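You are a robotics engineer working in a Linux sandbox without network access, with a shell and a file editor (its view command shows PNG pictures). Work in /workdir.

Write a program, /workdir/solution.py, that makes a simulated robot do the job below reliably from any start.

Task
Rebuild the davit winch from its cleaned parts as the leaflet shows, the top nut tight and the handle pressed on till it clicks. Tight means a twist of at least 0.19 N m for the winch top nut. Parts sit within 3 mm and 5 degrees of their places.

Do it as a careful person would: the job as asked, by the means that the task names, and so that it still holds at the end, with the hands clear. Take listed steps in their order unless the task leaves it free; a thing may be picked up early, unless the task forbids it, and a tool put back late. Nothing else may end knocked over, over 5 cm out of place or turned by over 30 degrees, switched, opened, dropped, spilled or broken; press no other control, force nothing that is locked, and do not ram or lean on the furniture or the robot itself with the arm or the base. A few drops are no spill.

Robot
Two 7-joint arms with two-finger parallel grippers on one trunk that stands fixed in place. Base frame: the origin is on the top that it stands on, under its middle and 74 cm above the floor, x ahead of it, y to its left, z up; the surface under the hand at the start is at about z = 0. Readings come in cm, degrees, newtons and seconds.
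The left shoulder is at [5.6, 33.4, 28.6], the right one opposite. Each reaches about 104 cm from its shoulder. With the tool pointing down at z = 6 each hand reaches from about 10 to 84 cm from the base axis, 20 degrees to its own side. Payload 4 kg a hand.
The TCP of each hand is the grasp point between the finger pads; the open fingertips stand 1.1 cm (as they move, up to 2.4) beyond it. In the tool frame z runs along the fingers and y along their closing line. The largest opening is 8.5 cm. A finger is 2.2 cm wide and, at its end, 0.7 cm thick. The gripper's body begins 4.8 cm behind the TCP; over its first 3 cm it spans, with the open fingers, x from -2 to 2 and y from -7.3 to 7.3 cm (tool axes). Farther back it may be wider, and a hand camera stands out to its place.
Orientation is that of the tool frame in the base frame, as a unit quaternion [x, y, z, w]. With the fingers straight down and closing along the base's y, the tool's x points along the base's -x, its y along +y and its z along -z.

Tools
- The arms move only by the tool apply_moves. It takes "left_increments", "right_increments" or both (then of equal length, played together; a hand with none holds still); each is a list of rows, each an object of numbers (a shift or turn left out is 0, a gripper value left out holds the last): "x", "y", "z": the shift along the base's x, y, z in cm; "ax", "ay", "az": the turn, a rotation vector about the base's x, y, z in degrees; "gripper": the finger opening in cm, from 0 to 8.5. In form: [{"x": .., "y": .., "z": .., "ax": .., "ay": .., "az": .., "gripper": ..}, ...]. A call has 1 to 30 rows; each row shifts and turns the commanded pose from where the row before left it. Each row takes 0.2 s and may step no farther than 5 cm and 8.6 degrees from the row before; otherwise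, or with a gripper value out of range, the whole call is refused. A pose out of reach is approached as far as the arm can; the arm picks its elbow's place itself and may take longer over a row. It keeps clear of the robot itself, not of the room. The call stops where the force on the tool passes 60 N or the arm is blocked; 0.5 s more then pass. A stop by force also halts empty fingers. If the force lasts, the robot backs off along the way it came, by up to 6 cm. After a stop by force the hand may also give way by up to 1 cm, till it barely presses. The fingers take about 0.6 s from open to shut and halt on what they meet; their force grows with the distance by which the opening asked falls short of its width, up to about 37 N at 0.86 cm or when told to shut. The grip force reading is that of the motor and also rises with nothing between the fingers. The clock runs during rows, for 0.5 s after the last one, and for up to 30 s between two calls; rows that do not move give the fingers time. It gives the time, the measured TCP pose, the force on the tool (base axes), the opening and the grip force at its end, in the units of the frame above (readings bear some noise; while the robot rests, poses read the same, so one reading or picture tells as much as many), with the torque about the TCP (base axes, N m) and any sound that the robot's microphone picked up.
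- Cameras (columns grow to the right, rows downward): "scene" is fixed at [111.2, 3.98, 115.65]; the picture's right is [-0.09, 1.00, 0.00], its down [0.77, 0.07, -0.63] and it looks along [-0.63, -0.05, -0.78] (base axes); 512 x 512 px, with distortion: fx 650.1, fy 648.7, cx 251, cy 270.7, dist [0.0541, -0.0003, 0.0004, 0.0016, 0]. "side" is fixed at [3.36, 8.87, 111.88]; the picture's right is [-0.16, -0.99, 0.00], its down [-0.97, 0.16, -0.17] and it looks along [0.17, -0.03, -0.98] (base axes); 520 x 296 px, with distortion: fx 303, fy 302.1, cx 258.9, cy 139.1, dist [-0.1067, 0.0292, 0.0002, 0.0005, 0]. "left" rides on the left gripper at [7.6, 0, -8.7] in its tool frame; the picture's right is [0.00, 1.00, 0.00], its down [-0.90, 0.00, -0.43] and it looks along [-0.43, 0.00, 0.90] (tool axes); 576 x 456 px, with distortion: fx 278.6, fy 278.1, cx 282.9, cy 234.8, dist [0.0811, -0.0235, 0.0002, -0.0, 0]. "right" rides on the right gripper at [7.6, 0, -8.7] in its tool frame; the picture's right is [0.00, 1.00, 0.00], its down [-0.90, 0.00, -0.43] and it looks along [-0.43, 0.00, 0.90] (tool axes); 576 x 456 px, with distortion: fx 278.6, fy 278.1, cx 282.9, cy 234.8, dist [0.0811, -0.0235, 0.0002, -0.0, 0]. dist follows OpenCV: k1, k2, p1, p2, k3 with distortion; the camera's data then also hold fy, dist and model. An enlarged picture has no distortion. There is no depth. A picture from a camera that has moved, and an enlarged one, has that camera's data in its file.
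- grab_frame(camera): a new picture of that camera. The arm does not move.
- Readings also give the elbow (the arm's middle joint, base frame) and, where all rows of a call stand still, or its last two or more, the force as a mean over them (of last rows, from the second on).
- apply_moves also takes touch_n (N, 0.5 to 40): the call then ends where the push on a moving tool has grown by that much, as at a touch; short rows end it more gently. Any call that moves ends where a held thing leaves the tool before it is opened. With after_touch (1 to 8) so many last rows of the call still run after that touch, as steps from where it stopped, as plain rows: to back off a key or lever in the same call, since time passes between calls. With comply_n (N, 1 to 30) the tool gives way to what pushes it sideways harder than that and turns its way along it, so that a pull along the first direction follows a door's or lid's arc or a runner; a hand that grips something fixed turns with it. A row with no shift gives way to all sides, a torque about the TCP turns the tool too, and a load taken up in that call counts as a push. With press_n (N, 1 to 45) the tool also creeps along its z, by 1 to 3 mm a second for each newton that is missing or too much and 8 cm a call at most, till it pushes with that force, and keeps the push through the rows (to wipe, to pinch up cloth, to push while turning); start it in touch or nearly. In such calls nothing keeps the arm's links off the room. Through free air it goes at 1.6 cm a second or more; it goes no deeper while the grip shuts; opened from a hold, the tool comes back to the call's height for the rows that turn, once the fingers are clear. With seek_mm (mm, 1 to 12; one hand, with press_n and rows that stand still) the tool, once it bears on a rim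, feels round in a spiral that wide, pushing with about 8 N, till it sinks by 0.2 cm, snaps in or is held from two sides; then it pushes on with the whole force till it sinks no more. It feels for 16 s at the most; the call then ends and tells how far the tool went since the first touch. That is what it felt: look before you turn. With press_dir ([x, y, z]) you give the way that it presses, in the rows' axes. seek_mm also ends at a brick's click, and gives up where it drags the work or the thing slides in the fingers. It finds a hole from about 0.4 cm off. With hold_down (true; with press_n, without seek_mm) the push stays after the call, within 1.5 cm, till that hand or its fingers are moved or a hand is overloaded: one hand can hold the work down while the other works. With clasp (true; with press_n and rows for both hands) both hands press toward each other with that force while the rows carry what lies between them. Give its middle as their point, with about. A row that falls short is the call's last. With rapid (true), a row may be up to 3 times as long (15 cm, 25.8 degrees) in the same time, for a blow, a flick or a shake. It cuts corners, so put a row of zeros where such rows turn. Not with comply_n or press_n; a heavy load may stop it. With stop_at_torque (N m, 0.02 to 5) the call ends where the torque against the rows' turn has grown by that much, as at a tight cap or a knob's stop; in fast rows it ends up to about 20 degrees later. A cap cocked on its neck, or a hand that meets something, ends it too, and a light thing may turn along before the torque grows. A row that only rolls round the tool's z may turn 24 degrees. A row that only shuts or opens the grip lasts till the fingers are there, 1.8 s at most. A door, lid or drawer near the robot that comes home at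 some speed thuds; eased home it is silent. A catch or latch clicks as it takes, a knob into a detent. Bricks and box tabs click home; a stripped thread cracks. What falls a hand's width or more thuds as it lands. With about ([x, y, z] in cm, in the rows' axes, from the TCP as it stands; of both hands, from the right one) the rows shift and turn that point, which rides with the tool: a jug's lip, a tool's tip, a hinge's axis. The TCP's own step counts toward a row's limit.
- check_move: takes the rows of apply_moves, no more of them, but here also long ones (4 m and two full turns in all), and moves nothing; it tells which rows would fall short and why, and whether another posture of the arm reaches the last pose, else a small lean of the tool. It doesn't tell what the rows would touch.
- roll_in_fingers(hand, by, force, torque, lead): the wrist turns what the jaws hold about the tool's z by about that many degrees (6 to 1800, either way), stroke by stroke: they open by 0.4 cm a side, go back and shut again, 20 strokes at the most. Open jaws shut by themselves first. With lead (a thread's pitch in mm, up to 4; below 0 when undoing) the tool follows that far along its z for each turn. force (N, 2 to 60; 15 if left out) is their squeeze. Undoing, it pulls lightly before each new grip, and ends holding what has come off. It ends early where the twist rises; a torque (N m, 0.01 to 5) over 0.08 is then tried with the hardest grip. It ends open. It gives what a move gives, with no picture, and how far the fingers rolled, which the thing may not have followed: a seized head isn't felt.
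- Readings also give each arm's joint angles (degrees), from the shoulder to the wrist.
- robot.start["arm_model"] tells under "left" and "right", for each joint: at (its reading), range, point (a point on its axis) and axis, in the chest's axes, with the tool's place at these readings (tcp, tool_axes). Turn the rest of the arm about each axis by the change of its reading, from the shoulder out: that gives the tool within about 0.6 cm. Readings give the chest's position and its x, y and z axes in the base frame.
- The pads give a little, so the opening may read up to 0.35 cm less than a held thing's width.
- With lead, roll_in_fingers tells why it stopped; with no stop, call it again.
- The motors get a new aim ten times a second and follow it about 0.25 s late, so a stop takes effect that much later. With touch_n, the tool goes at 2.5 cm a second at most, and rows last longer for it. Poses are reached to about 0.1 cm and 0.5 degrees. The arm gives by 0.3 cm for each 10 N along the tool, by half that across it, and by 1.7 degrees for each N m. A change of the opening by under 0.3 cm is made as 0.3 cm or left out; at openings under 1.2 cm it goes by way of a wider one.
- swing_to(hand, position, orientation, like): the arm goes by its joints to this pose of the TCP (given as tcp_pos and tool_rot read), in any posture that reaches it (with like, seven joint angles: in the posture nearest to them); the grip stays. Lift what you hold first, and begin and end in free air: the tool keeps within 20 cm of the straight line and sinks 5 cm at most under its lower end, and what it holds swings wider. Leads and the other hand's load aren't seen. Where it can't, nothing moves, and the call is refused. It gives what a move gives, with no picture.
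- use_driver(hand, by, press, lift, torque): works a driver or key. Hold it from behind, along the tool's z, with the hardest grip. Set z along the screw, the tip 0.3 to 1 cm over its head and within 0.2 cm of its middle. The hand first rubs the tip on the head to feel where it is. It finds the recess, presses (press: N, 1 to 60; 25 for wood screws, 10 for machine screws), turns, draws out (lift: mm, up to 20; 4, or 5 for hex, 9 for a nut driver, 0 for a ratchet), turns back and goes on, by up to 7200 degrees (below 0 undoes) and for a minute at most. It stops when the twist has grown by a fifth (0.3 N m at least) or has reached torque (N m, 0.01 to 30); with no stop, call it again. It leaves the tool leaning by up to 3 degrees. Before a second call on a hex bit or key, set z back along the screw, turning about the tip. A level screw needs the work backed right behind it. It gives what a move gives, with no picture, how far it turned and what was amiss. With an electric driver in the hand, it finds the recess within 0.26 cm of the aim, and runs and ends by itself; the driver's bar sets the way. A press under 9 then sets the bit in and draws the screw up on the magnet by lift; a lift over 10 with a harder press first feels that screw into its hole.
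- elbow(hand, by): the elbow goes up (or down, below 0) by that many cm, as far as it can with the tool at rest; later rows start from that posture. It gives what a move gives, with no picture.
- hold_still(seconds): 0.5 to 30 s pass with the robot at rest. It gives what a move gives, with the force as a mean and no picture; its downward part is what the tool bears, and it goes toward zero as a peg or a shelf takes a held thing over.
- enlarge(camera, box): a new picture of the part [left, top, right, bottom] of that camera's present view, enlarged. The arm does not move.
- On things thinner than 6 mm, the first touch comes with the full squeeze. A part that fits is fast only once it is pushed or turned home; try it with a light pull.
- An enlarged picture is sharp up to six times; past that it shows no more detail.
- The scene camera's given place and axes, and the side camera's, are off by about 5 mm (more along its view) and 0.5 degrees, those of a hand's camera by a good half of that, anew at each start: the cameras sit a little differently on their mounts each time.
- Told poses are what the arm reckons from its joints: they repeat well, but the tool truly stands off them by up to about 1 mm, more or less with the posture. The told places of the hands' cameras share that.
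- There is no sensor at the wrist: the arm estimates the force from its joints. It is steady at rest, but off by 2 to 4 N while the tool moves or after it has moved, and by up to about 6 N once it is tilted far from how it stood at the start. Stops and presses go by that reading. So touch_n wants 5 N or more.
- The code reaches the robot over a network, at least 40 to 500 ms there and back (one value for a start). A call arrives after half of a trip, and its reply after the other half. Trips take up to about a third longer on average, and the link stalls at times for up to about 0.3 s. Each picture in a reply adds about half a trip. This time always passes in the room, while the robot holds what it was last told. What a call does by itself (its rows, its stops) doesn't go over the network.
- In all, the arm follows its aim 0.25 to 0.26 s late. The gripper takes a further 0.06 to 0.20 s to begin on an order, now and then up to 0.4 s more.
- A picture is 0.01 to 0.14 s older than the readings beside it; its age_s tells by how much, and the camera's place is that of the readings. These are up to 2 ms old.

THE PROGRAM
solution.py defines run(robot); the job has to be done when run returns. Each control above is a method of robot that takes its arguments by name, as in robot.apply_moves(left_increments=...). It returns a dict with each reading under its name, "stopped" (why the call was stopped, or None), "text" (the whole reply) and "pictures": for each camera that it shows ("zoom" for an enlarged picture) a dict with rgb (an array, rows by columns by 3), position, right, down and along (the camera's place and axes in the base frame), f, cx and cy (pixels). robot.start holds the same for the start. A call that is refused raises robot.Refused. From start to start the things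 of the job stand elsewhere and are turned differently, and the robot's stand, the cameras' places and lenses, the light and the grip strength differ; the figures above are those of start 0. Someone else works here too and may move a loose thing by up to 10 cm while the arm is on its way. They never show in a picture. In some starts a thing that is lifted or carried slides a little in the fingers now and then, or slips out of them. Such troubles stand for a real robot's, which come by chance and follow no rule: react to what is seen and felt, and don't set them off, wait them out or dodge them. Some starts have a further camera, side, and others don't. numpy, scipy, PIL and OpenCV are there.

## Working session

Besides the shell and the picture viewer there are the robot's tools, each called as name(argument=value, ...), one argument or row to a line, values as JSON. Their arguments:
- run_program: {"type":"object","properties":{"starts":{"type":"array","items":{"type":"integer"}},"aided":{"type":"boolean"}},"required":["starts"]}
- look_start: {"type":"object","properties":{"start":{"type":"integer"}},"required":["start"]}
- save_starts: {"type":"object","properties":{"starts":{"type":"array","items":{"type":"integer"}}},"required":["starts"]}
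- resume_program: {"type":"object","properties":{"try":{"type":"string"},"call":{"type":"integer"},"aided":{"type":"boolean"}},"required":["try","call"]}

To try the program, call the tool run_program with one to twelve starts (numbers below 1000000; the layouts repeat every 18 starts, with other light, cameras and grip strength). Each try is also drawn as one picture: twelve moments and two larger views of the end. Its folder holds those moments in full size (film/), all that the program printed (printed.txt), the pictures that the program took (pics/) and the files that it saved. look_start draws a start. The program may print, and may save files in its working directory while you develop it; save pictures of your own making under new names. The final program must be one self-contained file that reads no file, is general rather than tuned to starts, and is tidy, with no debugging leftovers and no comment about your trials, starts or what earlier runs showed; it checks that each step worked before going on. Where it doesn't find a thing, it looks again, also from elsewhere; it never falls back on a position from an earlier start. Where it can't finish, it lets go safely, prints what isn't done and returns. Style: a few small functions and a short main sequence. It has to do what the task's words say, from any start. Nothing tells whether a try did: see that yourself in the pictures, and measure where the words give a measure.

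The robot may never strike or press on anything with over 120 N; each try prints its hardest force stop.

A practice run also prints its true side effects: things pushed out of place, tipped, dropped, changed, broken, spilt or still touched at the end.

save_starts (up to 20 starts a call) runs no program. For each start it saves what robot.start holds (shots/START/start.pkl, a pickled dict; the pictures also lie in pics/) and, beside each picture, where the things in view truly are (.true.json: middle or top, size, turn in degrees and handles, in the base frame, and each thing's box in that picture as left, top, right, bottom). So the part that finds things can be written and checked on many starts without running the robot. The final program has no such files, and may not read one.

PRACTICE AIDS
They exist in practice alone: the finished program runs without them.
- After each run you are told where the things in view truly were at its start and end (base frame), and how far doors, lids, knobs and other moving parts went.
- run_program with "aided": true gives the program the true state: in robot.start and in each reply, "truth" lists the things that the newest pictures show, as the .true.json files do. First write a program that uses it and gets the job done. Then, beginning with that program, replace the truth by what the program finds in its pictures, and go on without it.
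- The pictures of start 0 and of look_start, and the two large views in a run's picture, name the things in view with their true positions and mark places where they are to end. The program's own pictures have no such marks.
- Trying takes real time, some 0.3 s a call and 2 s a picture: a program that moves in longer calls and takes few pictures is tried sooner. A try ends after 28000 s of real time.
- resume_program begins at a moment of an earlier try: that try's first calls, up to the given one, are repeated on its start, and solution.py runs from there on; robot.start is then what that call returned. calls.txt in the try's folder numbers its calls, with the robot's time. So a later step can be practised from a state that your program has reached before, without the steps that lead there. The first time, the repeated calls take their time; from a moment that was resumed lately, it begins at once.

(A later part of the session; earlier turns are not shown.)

```bash
cd /workdir && sed -n 845,1290p solution.py
```

```text
    ray = np.array([-np.sin(np.radians(inward)), 0, np.cos(np.radians(inward))])
    return shift(*(point - tool[:3, :3] @ (CAMERA + distance * ray))) @ tool


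# ---------------------------------------------------------------- the bench

TRAY_TOP, TABLE_END = 1.2, 38.0
TRAY = Shape(box((-17.4, 17.4), (-40, 40), (-2, 0)), spacing=5)
TRAY_RIM = Shape([solid for side in (1, -1) for solid in box((16.6 * side, 17.4 * side), (-40, 40), (-1.2, 0.6))
                  + box((-17.4, 17.4), (39.15 * side, 40 * side), (-1.2, 0.6))], spacing=0.3)
PLATE_STAND = Shape(rod((1.7, 0), (1.7, 0.9), at=(10, -32)) + rod((0.6, 0.9), (0.6, 2), at=(10, -32)))
LEAFLET = Shape([solid for z in range(0, 30, 3) for solid in box((0, 0.1), (-21, 21), (z, z + 3))], plain=True,
                marks=[np.array([(0, -21, 0), (0, 21, 0), (0, 21, 29.7), (0, -21, 29.7)])], spacing=0.5)
COLUMN = Shape(rod(*[(5.3, z) for z in range(0, 34, 3)], sides=24), spacing=1)
TRUNK = Shape(rod(*[(3.2 if z > 12 else 5, z) for z in range(0, 34, 3)], sides=24), spacing=1)


class Bench:
    """The arms, and all that is known of the things on the table."""

    def __init__(self, robot):
        self.robot, self.arms = robot, [Arm(robot, "left"), Arm(robot, "right")]
        self.arm, self.base, self.leaflet, self.step = None, None, None, STEPS[0]
        self.parts, self.refuted, self.failures, self.effort = [], [], [], 0
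        self.posts = [(TRUNK, shift(1.6) @ turn(y=-15))] + [(COLUMN, shift(*arm.shoulder[:2])) for arm in self.arms]

    def floor(self, points):
        """The height on which a part rests at these points: the next seat, the pedestal, the plate's stand, the tray or the table."""
        x, y, _ = apply(inv(self.base), points).T
        (seat_x, seat_y, seat_z), radius = self.step.seat[:3, 3], np.hypot(x, y)
        levels = [(np.hypot(x - seat_x, y - seat_y) < 0.9, TRAY_TOP + seat_z), ((radius < 4.49) & (seat_z > 3.5), 5.05),
                  (radius < 5.46, 3.17), (np.maximum(abs(x), abs(y)) < 7.5, 2.03),
                  (np.hypot(x - 10, y + 32) < 1.7, 2.1), ((abs(x) < 17) & (abs(y) < 39.6), TRAY_TOP)]
        return np.select(*zip(*levels), 0.0)[()]

    def things(self, *without):
        """The shapes and poses of everything but these parts."""
        return [(PEDESTAL.shape, self.base), (TRAY_RIM, self.base), (LEAFLET, self.leaflet), *self.posts,
                *[(part.kind.shape, part.pose) for part in self.parts if part not in without]]

    def cloud(self, *without):
        return np.vstack([apply(pose, shape.cloud) for shape, pose in self.things(*without) + [(PLATE_STAND, self.base)]])

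    def is_open(self, points):
        """Which of these points are over the table, and neither under the leaflet nor at the table's far end."""
        (x, y, _), leaflet = np.moveaxis(apply(inv(self.base), points), -1, 0), apply(inv(self.leaflet), points)
        return (x > -40.5) & (x < TABLE_END - 5) & (abs(y) < 49.4) & ((leaflet[..., 0] < -2) | (abs(leaflet[..., 1]) > 22))

    def has_room(self, part):
        """Whether the part can be there: in the open, and not in the robot, a fitted part like it, the tray or the pedestal."""
        shape, placed = part.kind.shape, inv(self.base) @ part.pose
        clashes = [post.encloses(apply(inv(pose), [part.middle])) for post, pose in self.posts]
        clashes += [norm(other.middle - part.middle) < 0.7 * min(shape.size) for other in self.parts if other.seated and other.kind is part.kind]
        clashes += [TRAY.encloses(apply(placed, shape.cloud)), shape.encloses(apply(inv(placed), TRAY_RIM.cloud - (0, 0, 0.25)))]
        clashes.append(lean_of(placed) > 45 and PEDESTAL.shape.encloses(apply(placed, shape.cloud)))
        return self.is_open(part.middle) and not any(clashes)

    def loose(self, kind):
        return sorted((part for part in self.parts if part.kind is kind and not part.seated), key=lambda part: -part.support)

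    def lacks(self, kind):
        return sum(step.kind is kind for step in STEPS) > sum(part.kind is kind and part.sure for part in self.parts)

    def may_be_at(self, kind, point):
        """Whether a part of this kind is lacking, or was last seen near enough to have been moved there."""
        return self.lacks(kind) or any(norm(part.middle - point) < 15 for part in self.loose(kind))

    def add(self, part):
        """Note a part, in the stead of any that was thought to fill the same space.

        It counts for less where a close look has found nothing before.
        """
        part.support *= 0.85 ** sum(other.kind is part.kind and norm(other.middle - part.middle) < 2 for other in self.refuted)
        space = cKDTree(apply(part.pose, part.kind.shape.cloud))
        if part.support > LIKELY:
            self.parts = [part] + [other for other in self.parts
                                   if other.seated or space.query(apply(other.pose, other.kind.shape.cloud))[0].mean() > 0.8]

    def other(self, arm):
        return self.arms[arm is self.arms[0]]

    def use(self, arm):
        """Move the other arm out of this one's way."""
        if arm is not self.arm:
            self.other(arm).park()
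            self.arm = arm
        return arm


# ---------------------------------------------------------------- finding

RESTING, LEANS = (1, 0.02, 0.3, 10), np.array([(0, 0), (1, 0), (-1, 0), (0, 1), (0, -1)])


def spot_pedestal(view):
    """The pedestal's pose in this picture alone, where the camera may be nearer or farther than told."""
    shape, poses = PEDESTAL.shape, []
    for (_, guess), level in product(search(view, DECK, np.eye(4), 90, TRAY_TOP), (0, -0.8, 0.8)):
        middle = apply(guess, DECK.middle)
        pose = fit(view, shape, shift(*view.ground(view.project(middle), middle[2] + level) - middle) @ guess, (1, 1, 2, 3), 0.3)
        poses += [pose @ turn(z=yaw) for yaw in range(0, 360, 90)]
    view.cover([])
    pose = fit(view, shape, max(poses, key=lambda pose: support(view, shape, pose)), (1, 1, 2, 3))
    if support(view, shape, pose) < SURE:
        raise Trouble("the pedestal is not to be seen")
    return pose


def calibrate(bench, arm):
    """Work out from three views of the pedestal where it stands, and how this camera sits on its hand."""
    views = [bench.use(arm).inspect(apply(bench.base, (0, 0, 5)), 22, 29, yaw, tilt, 22) for yaw, tilt in ((90, 30), (180, 0), (270, 0))]
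    poses = [spot_pedestal(view) for view in views]
    marks = [(6, 0, 1), (-6, 0, 1), (0, 6, 1), (0, -6, 1), (0, 0, 15)]
    pixels = [view.project(apply(pose, marks)) for view, pose in zip(views, poses)]

    def misses(values):
        arm.mount = nudge(np.eye(4), values[:6])
        bench.base = shift(*values[6:8], TRAY_TOP) @ turn(z=values[8])
        return np.r_[np.ravel([view.project(apply(bench.base, marks)) for view in views]) - np.ravel(pixels), values[:6]]

    if abs(misses(least_squares(misses, np.r_[np.zeros(6), poses[0][:2, 3], yaw_of(poses[0])]).x)).max() > 4:
        raise Trouble("the views of the pedestal disagree")


def find_leaflet(bench, arm):
    """Note where the leaflet stands behind the tray, so as to keep clear of it."""
    view = arm.inspect(apply(bench.base, (22, 0, 8)), 100, 47, 180, 28, 15)
    poses = [fit(view, LEAFLET, bench.base @ shift(x, y, -TRAY_TOP) @ turn(y=29.5), (1, 0.05, 1, 2), 0.7)
             for x in (18.5, 21.5, 24.5) for y in np.arange(-25, 25, 1.0)]
    bench.leaflet = max(poses, key=lambda pose: support(view, LEAFLET, pose))


def get_bearings(bench):
    """Find the pedestal and the leaflet, and calibrate both cameras."""
    arm = bench.use(bench.arms[1])
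    for y, yaw in (0, -180), (-15, -150), (15, -210), (0, -120):
        try:
            point = np.array([42, y, TRAY_TOP])
            arm.travel(viewpoint(point, 45, yaw, 5))
            bench.base = spot_pedestal(arm.look(point - (7, 0, 0), 50))
            calibrate(bench, arm)
            calibrate(bench, bench.arms[0])
            return find_leaflet(bench, bench.arms[0])
        except Trouble:
            bench.use(arm)
    raise Trouble("the pedestal was not found")


def sighting(view, kind, guess, slack=RESTING, reach=0.2, trust=1.0):
    """The part fitted near the guess."""
    pose = fit(view, kind.shape, guess, slack, reach)
    return Part(kind, pose, trust * support(view, kind.shape, pose) * (kind.gain if abs(pose[2, 2]) > 0.7 or kind is DRUM else 1))


def surest(parts):
    return max(parts, key=lambda part: part.support)


def edge_length(view, part):
    return visible_edges(view, part.kind.shape, part.pose)[2].sum()


def foot_gap(bench, kind, pose):
    """How far the part's lowest point is above what is under it."""
    corners = apply(pose, kind.shape.corners)
    foot = corners[corners[:, 2] < corners[:, 2].min() + 0.03].mean(0)
    return foot[2] - bench.floor(foot)


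def grounded(bench, view, kind, pose):
    """The pose moved along the line of sight until the part rests on what is under it."""
    middle = apply(pose, kind.shape.middle)
    return shift(*view.ground(view.project(middle), middle[2] - foot_gap(bench, kind, pose)) - middle) @ pose


def jiggled(view, part):
    """Sightings of the part turned round or a little to one side, in case a shadow or a glint was taken for its edge."""
    steps = [shift(*polar(0.5, yaw_of(part.pose) + angle)) for angle in range(0, 360, 60)]
    steps.append(shift(*part.middle) @ turn(z=180) @ shift(*-part.middle))
    return [part] + [sighting(view, part.kind, step @ part.pose) for step in steps]


def leaning(bench, view, part, others):
    """Sightings of the part as leaning on one of the other things, or as lying on top of one. The drum is known by its top."""
    kind, found = part.kind, []
    pivot = shift(*part.middle) @ shift(z=kind.shape.size[2] / 2 * (kind is DRUM))
    for axis in LEANS * min(16, 90 / kind.shape.size[0]):
        free = sighting(view, kind, pivot @ turn(*axis) @ inv(pivot) @ part.pose, (1, 0.5, 15, 10), 0.25, 0.75)
        found += [free] * int(foot_gap(bench, kind, free.pose) > 0.2)
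        pose = grounded(bench, view, kind, free.pose)
        propped = others.query(apply(pose, kind.shape.cloud))[0].min() < 0.4
        found.append(sighting(view, kind, pose, (1, 0.03, 15, 10), 0.1, 0.9 if propped else 0.75))
    return found


def likeliest(view, kinds, level, near=None):
    """The likeliest parts on that level, in each way in which they can rest; the best one first."""
    guesses = [Part(kind, pose, score) for kind in kinds for rest, period in kind.rests
               for score, pose in search(view, kind.shape, rest, period, level, near)]
    return sorted(guesses, key=lambda guess: -guess.support)


def identify(bench, view, kinds, known=None):
    """The part of these kinds that explains the most edges round the picture's point, or None."""
    point, things, others = view.point, bench.things(known), cKDTree(bench.cloud(known))
    view.cover(things, decks=False)
    view.screen(things, circle(1.5, point[2] + 0.5, point, 12))
    view.explain([] if known else things)
    guesses = [replace(guess, pose=grounded(bench, view, guess.kind, guess.pose)) for guess in likeliest(view, kinds, bench.floor(point), point)]
    resting = [sighting(view, guess.kind, guess.pose) for guess in guesses + [known] * bool(known)]
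    resting.sort(key=lambda part: (0.2 - part.support) * edge_length(view, part))
    rivals = {part.kind: part for part in reversed(resting) if lean_of(part.pose) < 45 or part.support > LIKELY}
    resting = [surest(jiggled(view, part)) for part in resting[:3]] + [part for part in rivals.values() if part not in resting[:3]]
    found = [((seen.support - 0.25) * edge_length(view, part), seen)
             for part in resting for seen in [part] + leaning(bench, view, part, others) if bench.has_room(seen)]
    _, part = max(found, key=itemgetter(0), default=(0, None))
    expected = part and known and norm(part.middle - known.middle) < 0.6
    return part if part and part.support > LIKELY - 0.1 * bool(expected) else None


def look_again(bench, arm, part):
    """Bring the part's pose up to date from close by."""
    seen = identify(bench, arm.look(part.middle, max(part.kind.shape.size) + 6), [part.kind], part)
    if not seen:
        bench.parts.remove(part)
        bench.refuted.append(part)
        raise Trouble(f"the {part.kind.name} is not where it should be")
    unmoved = norm(seen.middle - part.middle) < 0.6
    part.pose, part.support = seen.pose, max(seen.support, part.support * unmoved)


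def scan(bench, arm, view, decks):
    """Bring what is known of the loose parts in this picture up to date. With more effort, fainter signs count."""
    def examine(point, kinds, width):
        part = identify(bench, arm.look(point, width), kinds)
        if part:
            bench.add(part)

    def cover(things):
        view.cover(things, decks)
        view.free &= bench.is_open(view.ground(np.dstack(np.meshgrid(*map(np.arange, view.size))), 0.7))

    least, tried = 0.1 * 0.8 ** min(bench.effort, 4), []
    for part in [part for part in bench.parts if not part.seated and view.shows(part.middle[None])[0]]:
        if sighting(view, part.kind, part.pose, (0.2, 0.1, 1, 5), 0.1).support < (0.25 if part.sure else LIKELY):
            bench.parts.remove(part)
    for kind in filter(bench.lacks, BIG_KINDS):
        cover(bench.things())
        for guess in likeliest(view, [kind], TRAY_TOP)[:1 + bool(bench.effort)]:
            if guess.support > 1.5 * least and bench.lacks(kind):
                examine(guess.middle, [kind], max(kind.shape.size) + 8)
    while len(tried) < 14 and any(map(bench.lacks, SMALL_KINDS)):
        cover([thing for thing in bench.things() if thing[0] is not TRAY_RIM])
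        pixel, share = busiest(view, tried)
        if share < least:
            break
        point = view.ground(pixel, TRAY_TOP + 1)
        examine(view.ground(pixel, bench.floor(point) + 1), [kind for kind in SMALL_KINDS if bench.may_be_at(kind, point)], 11)
        tried.append(pixel)


def search_seat(bench, arm):
    """Look whether a lost part has come down on its seat, or has caught on the pin or shaft above it."""
    step, seat, slack = bench.step, bench.base @ bench.step.seat, (0.2, 0.5, 8, 10)
    kind, top = step.kind, TRAY_TOP + step.top
    point = np.r_[seat[:2, 3], (seat[2, 3] + top) / 2 + 1]
    view = arm.inspect(point, max(kind.shape.size) + 12, 32, 180, 25 if step.top == SHAFT_TOP else -5)
    view.screens.append((PEDESTAL.shape, bench.base))
    view.explain(bench.things())
    found = [sighting(view, kind, at_height(seat, z), slack, 0.3) for z in np.arange(seat[2, 3], top, 0.5)]
    found += [sighting(view, kind, part.pose @ turn(*lean) @ turn(z=yaw), slack, 0.3)
              for part in sorted(found, key=lambda part: -part.support)[:3] for lean in 10 * LEANS
              for yaw in np.arange(0, kind.period or 1, min(kind.period / 2 or 1, 20))]
    if surest(found).pose[2, 3] > seat[2, 3] - 0.3:
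        bench.add(surest(found))


def survey(bench, wanted, near):
    """Look over the table, beginning near that point, until no part of the wanted kinds is lacking.

    After a mishap the pedestal gets a close look, and after a search in vain the views come from other sides.
    Both times they also take in the corners.
    """
    yaw, wide = (180, 130, 230)[bench.effort % 3], 41 + 10 * (bench.effort > 1)
    cells = [(apply(bench.base, (x, y, 0)), yaw, tilt, wide) for x, tilt in ((9, 5), (-15, -10)) for y in (31, 0, -31)]
    cells += [(apply(bench.base, (0, 0, 2)), yaw, 5 + 15 * (bench.effort > 0), 22)] * bool(bench.failures)
    for arm in bench.arms if bench.effort or bench.failures else []:
        cells += [(arm.shoulder * (0.5, 1, 0), 90, 35, wide), (apply(bench.base, (25, 33 * arm.side, 0)), 180, 25, wide)]
    for point, yaw, tilt, width in sorted(cells, key=lambda cell: norm(cell[0] - near)):
        across = point[1] - bench.base[1, 3]
        with suppress(Trouble):
            arm = bench.use(bench.arm if abs(across) < 15 else bench.arms[int(across < 0)])
            view = arm.inspect(point, width, 40, yaw, tilt)
            scan(bench, arm, view, decks=width == wide and not bench.effort)
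        if not any(map(bench.lacks, wanted)):
            break
    bench.effort = bench.effort + 1 if any(map(bench.lacks, wanted)) else 0
    bench.parts = [part for part in bench.parts if part.sure or bench.lacks(part.kind)]


# ---------------------------------------------------------------- planning

PLAY, STEEPEST, HOVER = 0.75, 63, 6.0


@dataclass
class Hold:
    """A way to hold a part: one of its equal poses, the tool's pose, the width between the pads, and a cost."""
    pose: np.ndarray
    tool: np.ndarray
    width: float
    cost: float


@dataclass
class Plan:
    """Which arm is to bring a part to which pose, and whether that is its seat. With an infinite cost, there is no way."""
    cost: float = np.inf
    arm: Arm = None
    part: Part = None
    hold: Hold = None
    goal: np.ndarray = None
    direct: bool = False

    @property
    def grasp(self):
        return inv(self.hold.pose) @ self.hold.tool


def pads_at(point, width, tilt):
    """The tilted tool that has the lowest point of its pads at this point when they hold that width."""
    return shift(*point) @ pointing(0, tilt) @ shift(1.1 * np.sign(tilt), 0, -finger_reach(width))


def firm_holds(kind, pose):
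    """The ways to hold a standing part for fitting it."""
    x, y, z = kind.grip
    yaws = kind.yaws or np.arange(0, 360, kind.period if 0 < kind.period < 30 else 15)
    return [Hold(pose, pose @ shift(x, y) @ turn(z=yaw) @ pads_at((back, 0, z + up), kind.width, tilt), kind.width, tilt / 120 + back + 9 * up)
            for yaw, tilt, back, up in product(yaws, kind.tilts, (0, 0.3), {0, max(0, 0.08 - z)})]


def righting_holds(kind, pose, floor):
    """The ways to hold a lying part so that it can be stood up."""
    x, z, width, tilt = kind.neck or (kind.grip[0], kind.grip[2] - 0.15, kind.width, 80)
    depth = min(0.4, apply(pose, (x, 0, kind.shape.middle[2]))[2] - floor - 0.53)
    poses = [pose] if kind.neck else [pose, pose @ shift(z=kind.shape.size[2]) @ turn(x=180)]
    return [Hold(pose, pose @ shift(*(x, 0, z) - depth * pose[2, :3]) @ turn(z=np.angle(pose[2, :2] @ (1, 1j), deg=True))
                 @ pads_at((0, 0, 0), width, tilt), width, 0) for pose in poses]


def bore_holds(pose):
    """The ways to hold the overturned carrier, which is wider than the jaws: by its rim, with a finger's corner in the bore."""
    return [Hold(pose, pose @ turn(x=180) @ turn(z=yaw) @ pads_at((0, 2.78 * side, -0.6), 3.41, 45), 3.41, 0)
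            for yaw, side in product(range(0, 360, 15), (1, -1))]


def bites(tips, offsets, points):
    """How far the pads reach over the face or line that these points span, for each offset of the fingertips along x."""
    local = apply(inv(tips), np.vstack(np.linspace(points.mean(0), points, 3)) - offsets[:, None, None] * (1, 0, 0))
    return np.minimum(1.1 - abs(local[..., 0]), -local[..., 2]).max(1)


def rough_holds(kind, pose, floor):
    """The ways to pinch a part just as it lies, good enough to carry it. One on its side is best taken square."""
    core = apply(pose, np.vstack(kind.core[0]) if kind.core else kind.shape.corners)
    widths, holds = np.array([np.ptp(core[:, :2] @ polar(1, yaw + 90)) for yaw in range(180)]), []
    for yaw in widths.argmin() + np.arange(0, 360, 15):
        width, points = widths[yaw % 180], apply(turn(z=-yaw), core)
        middle = (points.min(0) + points.max(0)) / 2
        sides = [points[side * (points - middle)[:, 1] > width / 2 - 0.05] for side in (1, -1)]
        skew = max(0, max(side[:, 0].min() for side in sides) - min(side[:, 0].max() for side in sides)) / width
        cornered = lean_of(pose) > 45 and width > widths[np.arange(yaw - 20, yaw + 21) % 180].min() + 0.12
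        for tilt, depth in product((0, 12, -12, 26, -26, 38, -42, 52), (0.45, 0.1) if skew < 0.5 else ()):
            height = max(middle[2] - depth, floor + min(0.2, kind.shape.size[2] / 5)) + 1.1 * abs(np.sin(np.radians(tilt)))
            tips, offsets = shift(*middle[:2], height) @ pointing(0, tilt), np.arange(-3, 3, 0.05)
            bite = np.minimum(*(bites(tips, offsets, side) for side in sides))
            good = np.flatnonzero(bite > 0.2)
            for index in np.unique(np.percentile(good, (0, 25, 50, 75, 100)).astype(int)) if len(good) else []:
                tool = turn(z=yaw) @ shift(offsets[index]) @ tips @ shift(z=-finger_reach(width))
                holds.append(Hold(pose, tool, width, 5 * skew + 6 * cornered + abs(tilt) / 60 + 3 * tightness(bite[index], 1.1)))
    return holds


def placing(kind, target, grasp):
    """The tool's pose that sets a part on the target; one that is held from its side comes down on an edge."""
    tool = target @ grasp
    if 180 - lean_of(tool) < STEEPEST:
        return tool
    tool = shift(*tool[:3, 3]) @ pointing(yaw_of(tool), STEEPEST)
    return shift(z=target[2, 3] - apply(tool @ inv(grasp), kind.shape.corners)[:, 2].min()) @ tool


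class Planner:
    """Works out how one part can be moved among all the other things, but for those that are taken to be gone."""

    def __init__(self, bench, part, gone=()):
        self.bench, self.part, self.kind = bench, part, part.kind
        self.cloud, self.efforts = bench.cloud(part, *gone), {}
        step = next((step for step in STEPS[STEPS.index(bench.step):] if step.kind is part.kind), bench.step)
        self.goal = bench.base @ shift(z=step.short) @ step.seat

    def crowding(self, tool, grasp, width):
        """How near the hand comes to things while it closes on that width; infinite if it hits them or passes the table's end."""
        spans = np.sort([*finger_boxes(width), *finger_boxes(width + PLAY), *HAND_BOXES], axis=2)
        fingers = np.arange(len(spans)) < len(spans) - len(HAND_BOXES)
        corners = apply(tool, [corner for span in spans for corner in product(*span)])
        heights = (corners[:, 2] - self.bench.floor(corners)).reshape(-1, 8).min(1)
        own = apply(inv(grasp), self.kind.shape.cloud)
        near = np.vstack([apply(inv(tool), self.cloud), own[abs(own[:, 1]) > width / 2 + 0.3]])
        near = near[((near > spans[..., 0].min(0) - 2) & (near < spans[..., 1].max(0) + 2)).all(1), None]
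        outside = np.maximum(spans[..., 0] - near, near - spans[..., 1]).clip(0)
        gaps = np.minimum(np.sqrt((outside ** 2).sum(2).min(0, initial=99)), heights + 0.1)
        tight, close = gaps[fingers].min(), gaps[~fingers].min()
        if tight < 0.1 or close < 0.4 or apply(inv(self.bench.base), corners)[:, 0].max() > TABLE_END:
            return np.inf
        return 4 * tightness(tight, 0.6) + 3 * tightness(close, 2)

    def effort(self, arm, tool, hold):
        key = arm, *tool.round(2).ravel()
        if key not in self.efforts:
            strain = arm.posture(tool, at_height(tool, max(arm.carry, tool[2, 3] + 8)))[0]
            failures = sum(other is arm and norm(difference(tool, failed) * (5, 5, 5, 1, 1, 1)) < 20 for other, failed in self.bench.failures)
            strain += (0, 3, 6, np.inf)[min(failures, 3)]
            self.efforts[key] = strain + (strain < np.inf and self.crowding(tool, inv(hold.pose) @ hold.tool, hold.width))
        return self.efforts[key]

    def easiest(self, holds, targets):
        """The easiest plan with one of these holds that ends on one of the targets, each given with a further cost."""
        picks = [(self.effort(arm, hold.tool, hold) + hold.cost + 0.5 * (arm is not self.bench.arm)
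                  + min(1, norm(difference(arm.pose, arm.lifted(hold.tool, HOVER))) / 30), arm, hold)
                 for arm, hold in product(self.bench.arms, holds if targets else [])]
        best = Plan()
        for (cost, arm, hold), (target, further) in product(sorted(picks, key=itemgetter(0)), targets):
            if cost + further < best.cost:
                grasp = inv(hold.pose) @ hold.tool
                place = placing(self.kind, target, grasp)
                total = cost + further + self.effort(arm, place, hold) + abs(wrap(yaw_of(place) - yaw_of(hold.tool))) / 360
                if total < best.cost:
                    best = Plan(total, arm, self.part, hold, place @ inv(grasp))
        return best

    def to_seat(self, pose=None):
        """A plan that takes the part straight to its seat, from where it is or from that pose."""
        pose = self.part.pose if pose is None else pose
        seats = [(self.goal @ turn(z=yaw), 0) for yaw in np.arange(0, 360, self.kind.period or 15)]
```

```bash
cd /workdir && sed -n 1290,1602p solution.py; sed -n 150,215p runs/053_start202/calls.txt | tr '\n' ';'
```

```text
        seats = [(self.goal @ turn(z=yaw), 0) for yaw in np.arange(0, 360, self.kind.period or 15)]
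        return replace(self.easiest(firm_holds(self.kind, pose) if lean_of(pose) < 45 else [], seats), direct=True)

    def to_free_place(self, holds, rest):
        """A plan that leaves the part resting in this way on a free place, from which it can be fitted once it stands."""
        shape, others, plans = self.kind.shape, cKDTree(self.cloud[:, :2]), []
        spots = [self.bench.base @ shift(x, y) for x in range(-10, 13, 2) for y in range(-32, 33, 2)]
        spots.sort(key=lambda spot: 0.04 * abs(norm(spot[:3, 3] - self.part.middle) - 8)
                   - min(6 + shape.size[0] / 2, others.query(spot[:2, 3])[0]))
        standing, detour = levelled(rest, 0), 1 if lean_of(rest) < 45 else 12
        for spot in spots[:60:10]:
            places = [spot @ turn(z=yaw) for yaw in range(0, 360, 30)]
            onward = [detour + self.to_seat(place @ standing).cost for place in places[:12 if self.kind.yaws else 1]]
            plans.append(self.easiest(holds, [(place @ rest, cost) for place, cost in zip(places, onward * 12)
                                              if others.query(apply(place @ rest, shape.cloud)[:, :2])[0].min() > 1.2]))
            if plans[-1].cost < detour + 10:
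                break
        return min(plans, key=lambda plan: plan.cost)

    def upright(self):
        """A plan that stands a lying part up."""
        kind, pose = self.kind, self.part.pose
        if lean_of(pose) < 45:
            return Plan()
        return self.to_free_place(righting_holds(kind, pose, self.bench.floor(self.part.middle)), shift(*-kind.shape.middle[:2]))

    def aside(self):
        """A plan that carries the part to a free place just as it lies."""
        kind, pose, middle = self.kind, self.part.pose, self.part.middle
        rest = shift(*-middle[:2], -apply(pose, kind.shape.corners)[:, 2].min()) @ pose
        holds = bore_holds(pose) if self.part.overturned else rough_holds(kind, pose, self.bench.floor(middle))
        return self.to_free_place(holds, rest)


def best_plan(bench, parts, gone=()):
    """The best plan for one of these parts: straight to its seat, or else by way of a free place."""
    best, planners = Plan(), [Planner(bench, part, gone) for part in parts]
    for way, enough in (Planner.to_seat, 8), (Planner.upright, 14), (Planner.aside, np.inf):
        for planner in planners:
            plan = way(planner)
            plan.cost += 5 * (not planner.part.sure)
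            best = min(best, plan, key=lambda plan: plan.cost)
        if best.cost < enough:
            break
    return best


def choose(bench):
    """The best plan for the next part, or else one that takes another part out of its way."""
    kind = bench.step.kind
    parts, seat = bench.loose(kind), apply(bench.base @ bench.step.seat, (0, 0, 0))
    wanted, plan, gone = cKDTree([seat] + [part.middle for part in parts]), best_plan(bench, parts), []
    others = sorted((part for part in bench.parts if not part.seated and part.kind is not kind),
                    key=lambda part: wanted.query(part.middle)[0] - part.kind.shape.size[2])[:5]
    while others and not plan.arm:
        gone.append(others.pop(0))
        if best_plan(bench, parts, gone).arm:
            plan = Planner(bench, gone.pop()).aside()
    if not plan.arm:
        bench.parts = [part for part in bench.parts if part.sure and part not in parts]
        raise Trouble(f"no {kind.name} is within reach")
    return plan


# ---------------------------------------------------------------- handling

THREAD_PITCH, NUT_TWIST, STROKE = 2.0, 0.26, 170  # mm, N m, degrees


def approach(bench):
    """Go above a part and look at it again, until the plan for it holds."""
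    plan = choose(bench)
    for _ in range(5):
        arm, part, tool = bench.use(plan.arm), plan.part, plan.hold.tool
        arm.travel(arm.lifted(tool, HOVER), tool)
        arm.grip(plan.hold.width + PLAY)
        look_again(bench, arm, part)
        plan = choose(bench)
        change = difference(tool, plan.hold.tool)
        if plan.arm is arm and plan.part is part and norm(change[:3]) < 1.2 and norm(change[3:]) < 20:
            return plan
    raise Trouble(f"no steady way to the {part.kind.name} was found")


def take(plan, start):
    """Go to the start pose, feel the way from there to the part, and grip it."""
    arm, hold, name = plan.arm, plan.hold, plan.part.kind.name
    if abs(arm.opening - hold.width - PLAY) > 0.3:
        arm.grip(hold.width + PLAY)
    if arm.move(start, step=1, touch_n=14):
        arm.settle(start)
        arm.move(hold.tool, step=0.6, touch_n=9)
    if norm(difference(arm.pose, hold.tool)[:3]) > 0.3:
        raise Trouble(f"the fingers met something at the {name}")
    arm.load = Load(plan.part, inv(arm.pose) @ hold.pose, hold.width, arm.pose)
    arm.grip(0)
    if not 0.9 < arm.opening < hold.width + 0.2:
        raise Trouble(f"the {name} sits askew in the fingers")


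def pick_up(plan):
    """Take the part from just below the hand and lift it."""
    arm, pose = plan.arm, plan.hold.pose
    take(plan, shift(*2.2 * (pose[:3, 2] if lean_of(pose) < 45 else np.array([0, 0, 1]))) @ plan.hold.tool)
    arm.move(shift(z=2.2) @ plan.hold.tool, step=1, touch_n=25)
    if arm.reply["stopped"]:
        raise Trouble(f"the {plan.part.kind.name} is stuck")
    arm.rise()


def let_go(arm):
    """Open the fingers a little and lift them off the part."""
    load, arm.load = arm.load, None
    load.part.pose = arm.pose @ load.pose
    arm.grip(max(load.width, DRUM.width * (load.part.kind is DRUM)) + PLAY)
    arm.move(shift(z=2.5) @ arm.pose, step=1)


def set_down(arm, tool):
    """Set the held part down with the tool in that pose."""
    part = arm.load.part
    arm.travel(shift(z=3) @ tool, tool)
    for _ in range(3):
        if arm.pose[2, 3] > tool[2, 3] + 0.5:
            arm.move(shift(z=-0.2) @ tool, step=0.5, touch_n=7)
    let_go(arm)
    if lean_of(part.pose) < 45:
        part.pose = levelled(part.pose, apply(part.pose, part.kind.shape.corners)[:, 2].min())


def held_sighting(view, arm):
    """The held part in the picture. If it is not where it was gripped, it may have slid or swung between the pads."""
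    kind, pads, found = arm.load.part.kind, shift(z=finger_reach(arm.load.width) - 0.5), []
    for drop, ahead, swing in product((0, 0.4, 0.8), (0, 0.3, -0.3), (0, 10, -10)):
        pose = shift(z=-drop) @ arm.pose @ shift(ahead) @ pads @ turn(y=swing) @ inv(pads) @ arm.load.pose
        found.append(sighting(view, kind, pose, (0.3, 0.15, 3, 5), 0.2, 0.9 if found else 1.0))
        if found[0].support > SURE:
            break
    return surest(found)


def measure_held(bench, arm):
    """Measure how the part sits in the hand. Returns how far the pedestal seems shifted from here."""
    load, part = arm.load, arm.load.part
    shape = part.kind.shape
    arm.rest()
    part.pose = arm.pose @ load.pose
    view = arm.look(apply(part.pose, (0, 0, shape.size[2] * 0.8)), 2 * shape.size[1] + 7)
    seen = held_sighting(view, arm)
    if seen.support < 0.3:
        raise Trouble(f"the {part.kind.name} is not seen in the fingers")
    part.pose, load.pose = seen.pose, inv(arm.pose) @ seen.pose
    view.screens += [(other.kind.shape, other.pose) for other in bench.parts if other.seated or other is part]
    base = fit(view, PEDESTAL.shape, bench.base, (0.1, 0.02, 0.02, 0.3))
    return base @ inv(bench.base)


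def hand_over(bench, arm):
    """Hold the overturned carrier on edge for the other hand to take by the hub. Returns that hand's plan to set it down."""
    part = arm.load.part
    arm.travel(shift(40, 0, 36) @ pointing(-90 * arm.side, -45))
    measure_held(bench, arm)
    holds = [hold for hold in firm_holds(CARRIER, part.pose) if lean_of(hold.tool) > 130]
    plan = Planner(bench, part).to_free_place(holds, np.eye(4))
    if plan.arm in (None, arm):
        raise Trouble("the other hand cannot take the carrier")
    try:
        plan.arm.travel(shift(y=10 * plan.arm.side) @ plan.hold.tool)
        take(plan, shift(*2.2 * part.pose[:3, 2]) @ plan.hold.tool)
        bench.arm, plan.arm.load.origin = plan.arm, plan.goal @ plan.grasp
    finally:
        spare = bench.other(bench.arm)
        spare.load = None
        spare.grip(CARRIER.width + PLAY)
        spare.move(shift(y=10 * spare.side) @ spare.pose, step=1)
        spare.park()
    return plan


def line_up(bench, arm, goal):
    """Bring the held part just over its pin or shaft. Returns the tool's pose for the goal."""
    top = TRAY_TOP + bench.step.top
    arm.travel(at_height(goal, top + 1.2) @ inv(arm.load.pose), goal @ inv(arm.load.pose))
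    tool = measure_held(bench, arm) @ goal @ inv(arm.load.pose)
    arm.settle(shift(z=top + 0.5 - goal[2, 3]) @ tool)
    return tool


def lower(bench, arm, goal):
    """Lower the held part over its pin or shaft, until it rests at the goal."""
    for _ in range(4):
        tool = line_up(bench, arm, goal)
        arm.move(shift(z=-0.25) @ tool, step=0.5, touch_n=14)
        if arm.pose[2, 3] - tool[2, 3] < 0.4:
            return
    raise Trouble(f"the {arm.load.part.kind.name} does not go on")


def screw_down(arm, seat):
    """Turn the nut down its thread until a fresh grip with the full twist moves it no more.

    After each stroke the hand turns back, and is set level with the nut again.
    """
    nut, height = (arm.pose @ arm.load.pose)[:3, 3], arm.pose[2, 3]
    lowest = height - nut[2] + seat[2, 3] + 0.1
    for _ in range(30):
        arm.read(arm.robot.roll_in_fingers(hand=arm.name, by=STROKE, lead=THREAD_PITCH, torque=NUT_TWIST))
        rolled = arm.reply["fingers rolled"]
        if "torque" in (arm.reply["stopped"] or "") and rolled < 20 and arm.opening > NUT.width:
            return
        height = max(lowest, height - rolled * THREAD_PITCH / 3600)
        back = np.clip(arm.side * arm.joints[6] + STROKE / 2, 0, 175)
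        arm.grip(NUT.width + 1.5)
        arm.settle(shift(*nut[:2], height) @ pointing(yaw_of(arm.pose) + back, 0))
    raise Trouble("the top nut does not get tight")


def press_home(arm, hub):
    """Press on the handle's hub with shut fingers, harder each time, until it clicks."""
    tool = shift(*apply(hub, (0, 0, 1.7 + finger_reach(0)))) @ pointing(yaw_of(arm.pose), 0)
    arm.grip(0)
    arm.settle(shift(z=1.5) @ tool)
    for limit in {"touch_n": 25}, {"touch_n": 40}, {}:
        if not arm.clicked:
            arm.move(shift(z=-4) @ tool, step=0.2, **limit)
    arm.move(shift(z=4) @ tool)
    if not arm.clicked:
        raise Trouble("the handle does not click")


def sits_on(part, seat):
    miss, period = difference(seat, part.pose), part.kind.period
    twist = abs((miss[5] + period / 2) % period - period / 2) if period > 30 else 0
    return norm(miss[:2]) < 0.3 and miss[2] < 0.3 and lean_of(part.pose) < 5 and twist < 4


def mount(bench, plan):
    """Fit the part, unless it has fallen on its seat, and look whether it sits there."""
    arm, part, seat = plan.arm, plan.part, shift(z=-bench.step.short) @ plan.goal
    arm.clicked = False
    if part.kind is NUT or not sits_on(part, seat):
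        pick_up(plan)
        lower(bench, arm, plan.goal)
        if part.kind is NUT:
            screw_down(arm, seat)
        let_go(arm)
        arm.move(shift(z=4) @ arm.pose)
        arm.rest()
        part.pose = seat
        look_again(bench, arm, part)
    if not sits_on(part, seat):
        raise Trouble(f"the {part.kind.name} does not sit right")
    if part.kind is HANDLE:
        press_home(arm, seat)
    part.pose, part.seated = seat, True


def recover(bench):
    """Free the working hand after a mishap: what it still holds goes back to where it was taken."""
    arm = bench.arm
    bench.failures.append((arm, arm.aim))
    if arm.load and norm(difference(arm.pose, arm.load.origin)[:3]) > 0.5 and arm.opening > 0.5:
        with suppress(Trouble):
            set_down(arm, arm.load.origin)
    if arm.load:
        bench.parts.remove(arm.load.part)
        let_go(arm)
    arm.rise()


def do_step(bench, step):
    """Bring a part to its seat, by way of a free place if need be. Big parts are kept track of, as they may be in the way."""
    bench.step, bench.failures = step, []
    for arm in bench.arms:
        arm.carry = CARRY_OVER_HANDLE if step.kind is HANDLE else CARRY
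    for _ in range(24):
        try:
            wanted = set(BIG_KINDS) - {part.kind for part in bench.parts} | {step.kind}
            if bench.failures and bench.lacks(step.kind):
                with suppress(Trouble):
                    search_seat(bench, bench.arm)
            if any(map(bench.lacks, wanted)):
                survey(bench, wanted, bench.arm.pose[:3, 3])
            plan = approach(bench)
            if plan.direct:
                return mount(bench, plan)
            pick_up(plan)
            if plan.part.overturned:
                plan = hand_over(bench, plan.arm)
            set_down(plan.arm, plan.goal @ plan.grasp)
        except Trouble as trouble:
            print(f"Trying again: {trouble}.")
            recover(bench)
        if bench.effort > 5 and not bench.loose(step.kind):
            raise Trouble(f"the {step.kind.name} is nowhere to be seen")
    raise Trouble(f"the {step.kind.name} could not be fitted")


def run(robot):
    bench, undone = Bench(robot), list(STEPS)
    try:
        get_bearings(bench)
        survey(bench, SMALL_KINDS + BIG_KINDS, apply(bench.base, (0, 40, 0)))
        while undone:
            do_step(bench, undone[0])
            undone.pop(0)
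        print("The winch is rebuilt: the top nut is tight and the handle has clicked.")
    except Trouble as trouble:
        print(f"Stopped: {trouble}. Not fitted: {', '.join(step.kind.name for step in undone)}.")
    for arm in bench.arms:
        with suppress(Trouble):
            arm.park()

150 468.8 s hold_still;151 469.1 s enlarge;152 469.8 s enlarge;153 475.1 s check_move;154 476.8 s apply_moves;155 478.1 s hold_still;156 478.5 s enlarge;157 479.3 s enlarge;158 486.9 s check_move;159 488.8 s apply_moves;160 490.2 s hold_still;161 490.6 s enlarge;162 491.3 s enlarge;163 493.5 s check_move;164 496.3 s apply_moves;165 497.7 s hold_still;166 498.1 s enlarge;167 498.7 s enlarge;168 501.0 s enlarge;169 504.0 s check_move;170 507.5 s apply_moves;171 507.9 s check_move;172 511.3 s apply_moves;173 512.7 s hold_still;174 513.0 s enlarge;175 513.7 s enlarge;176 515.9 s check_move;177 519.3 s apply_moves;178 519.7 s check_move;179 526.5 s apply_moves;180 527.8 s hold_still;181 528.1 s enlarge;182 528.7 s enlarge;183 531.8 s enlarge;184 533.9 s check_move;185 539.0 s apply_moves;186 540.4 s hold_still;187 540.7 s enlarge;188 541.5 s enlarge;189 547.3 s enlarge;190 550.3 s check_move;191 554.6 s apply_moves;192 555.0 s check_move;193 558.8 s apply_moves;194 560.2 s hold_still;195 560.5 s enlarge;196 561.1 s enlarge;197 564.0 s enlarge;198 568.6 s enlarge;199 573.1 s enlarge;200 576.8 s enlarge;201 580.0 s enlarge;202 583.4 s check_move;203 589.3 s apply_moves;204 590.7 s hold_still;205 591.1 s enlarge;206 591.8 s enlarge;207 594.2 s check_move;208 600.9 s apply_moves;209 601.2 s check_move;210 605.6 s apply_moves;211 607.0 s hold_still;212 607.3 s enlarge;213 608.0 s enlarge;214 612.2 s check_move;215 616.1 s apply_moves;# notes (development only)
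```

```bash
cd /workdir; ls runs/053_start202/pics | tr '\n' ' '; cat tmp/grid.py; python3 tmp/grid.py tmp/a.png 3 0 1 runs/053_start202/film/00_0s.png runs/053_start202/film/06_391s.png runs/053_start202/film/07_547s.png
```

```text
000_left.json 000_left.png 000_right.json 000_right.png 000_scene.json 000_scene.png 000_side.json 000_side.png 008_zoom.json 008_zoom.png 013_zoom.json 013_zoom.png 018_zoom.json 018_zoom.png 023_zoom.json 023_zoom.png 031_zoom.json 031_zoom.png 036_zoom.json 036_zoom.png 041_zoom.json 041_zoom.png 046_zoom.json 046_zoom.png 051_zoom.json 051_zoom.png 052_zoom.json 052_zoom.png 053_zoom.json 053_zoom.png 055_zoom.json 055_zoom.png 056_zoom.json 056_zoom.png 058_zoom.json 058_zoom.png 059_zoom.json 059_zoom.png 060_zoom.json 060_zoom.png 062_zoom.json 062_zoom.png 063_zoom.json 063_zoom.png 065_zoom.json 065_zoom.png 070_zoom.json 070_zoom.png 071_zoom.json 071_zoom.png 072_zoom.json 072_zoom.png 074_zoom.json 074_zoom.png 075_zoom.json 075_zoom.png 076_zoom.json 076_zoom.png 078_zoom.json 078_zoom.png 079_zoom.json 079_zoom.png 080_zoom.json 080_zoom.png 082_zoom.json 082_zoom.png 083_zoom.json 083_zoom.png 088_zoom.json 088_zoom.png 089_zoom.json 089_zoom.png 091_zoom.json 091_zoom.png 093_zoom.json 093_zoom.png 098_zoom.json 098_zoom.png 099_zoom.json 099_zoom.png 101_zoom.json 101_zoom.png 109_zoom.json 109_zoom.png 110_zoom.json 110_zoom.png 112_zoom.json 112_zoom.png 113_zoom.json 113_zoom.png 118_zoom.json 118_zoom.png 119_zoom.json 119_zoom.png 129_zoom.json 129_zoom.png 142_zoom.json 142_zoom.png 147_zoom.json 147_zoom.png 148_zoom.json 148_zoom.png 155_zoom.json 155_zoom.png 172_zoom.json 172_zoom.png 183_zoom.json 183_zoom.png 188_zoom.json 188_zoom.png 189_zoom.json 189_zoom.png 193_zoom.json 193_zoom.png 194_zoom.json 194_zoom.png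 199_zoom.json 199_zoom.png 200_zoom.json 200_zoom.png 204_zoom.json 204_zoom.png 205_zoom.json 205_zoom.png 206_zoom.json 206_zoom.png 212_zoom.json 212_zoom.png 213_zoom.json 213_zoom.png 220_zoom.json 220_zoom.png 221_zoom.json 221_zoom.png 222_zoom.json 222_zoom.png 226_zoom.json 226_zoom.png 227_zoom.json 227_zoom.png 228_zoom.json 228_zoom.png 235_zoom.json 235_zoom.png 236_zoom.json 236_zoom.png 237_zoom.json 237_zoom.png 238_zoom.json 238_zoom.png 239_zoom.json 239_zoom.png 240_zoom.json 240_zoom.png 242_zoom.json 242_zoom.png 246_zoom.json 246_zoom.png 247_zoom.json 247_zoom.png 253_zoom.json 253_zoom.png 255_zoom.json 255_zoom.png 261_zoom.json 261_zoom.png 262_zoom.json 262_zoom.png 263_zoom.json 263_zoom.png 267_zoom.json 267_zoom.png 272_zoom.json 272_zoom.png 273_zoom.json 273_zoom.png 278_zoom.json 278_zoom.png 293_zoom.json 293_zoom.png 303_zoom.json 303_zoom.png 309_zoom.json 309_zoom.png 313_zoom.json 313_zoom.png 318_zoom.json 318_zoom.png 322_zoom.json 322_zoom.png 327_zoom.json 327_zoom.png 331_zoom.json 331_zoom.png 336_zoom.json 336_zoom.png 340_zoom.json 340_zoom.png 345_zoom.json 345_zoom.png 349_zoom.json 349_zoom.png 354_zoom.json 354_zoom.png 358_zoom.json 358_zoom.png 363_zoom.json 363_zoom.png 367_zoom.json 367_zoom.png 372_zoom.json 372_zoom.png 376_zoom.json 376_zoom.png 381_zoom.json 381_zoom.png 385_zoom.json 385_zoom.png 390_zoom.json 390_zoom.png 394_zoom.json 394_zoom.png import sys,glob
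from PIL import Image, ImageDraw
# usage: grid.py out cols rot scale files...
out,cols,rot,sc=sys.argv[1],int(sys.argv[2]),int(sys.argv[3]),float(sys.argv[4]); fs=sys.argv[5:]
ims=[Image.open(f).convert('RGB').rotate(rot,expand=True) for f in fs]
ims=[i.resize((int(i.width*sc),int(i.height*sc)),Image.LANCZOS) for i in ims]
w=max(i.width for i in ims);h=max(i.height for i in ims)
W=Image.new('RGB',(w*cols,h*((len(ims)+cols-1)//cols)))
for i,im in enumerate(ims):
    ImageDraw.Draw(im).text((3,3),fs[i].split('/')[-1][:-4],fill=(255,255,0))
    W.paste(im,((i%cols)*w,(i//cols)*h))
W.save(out)
```

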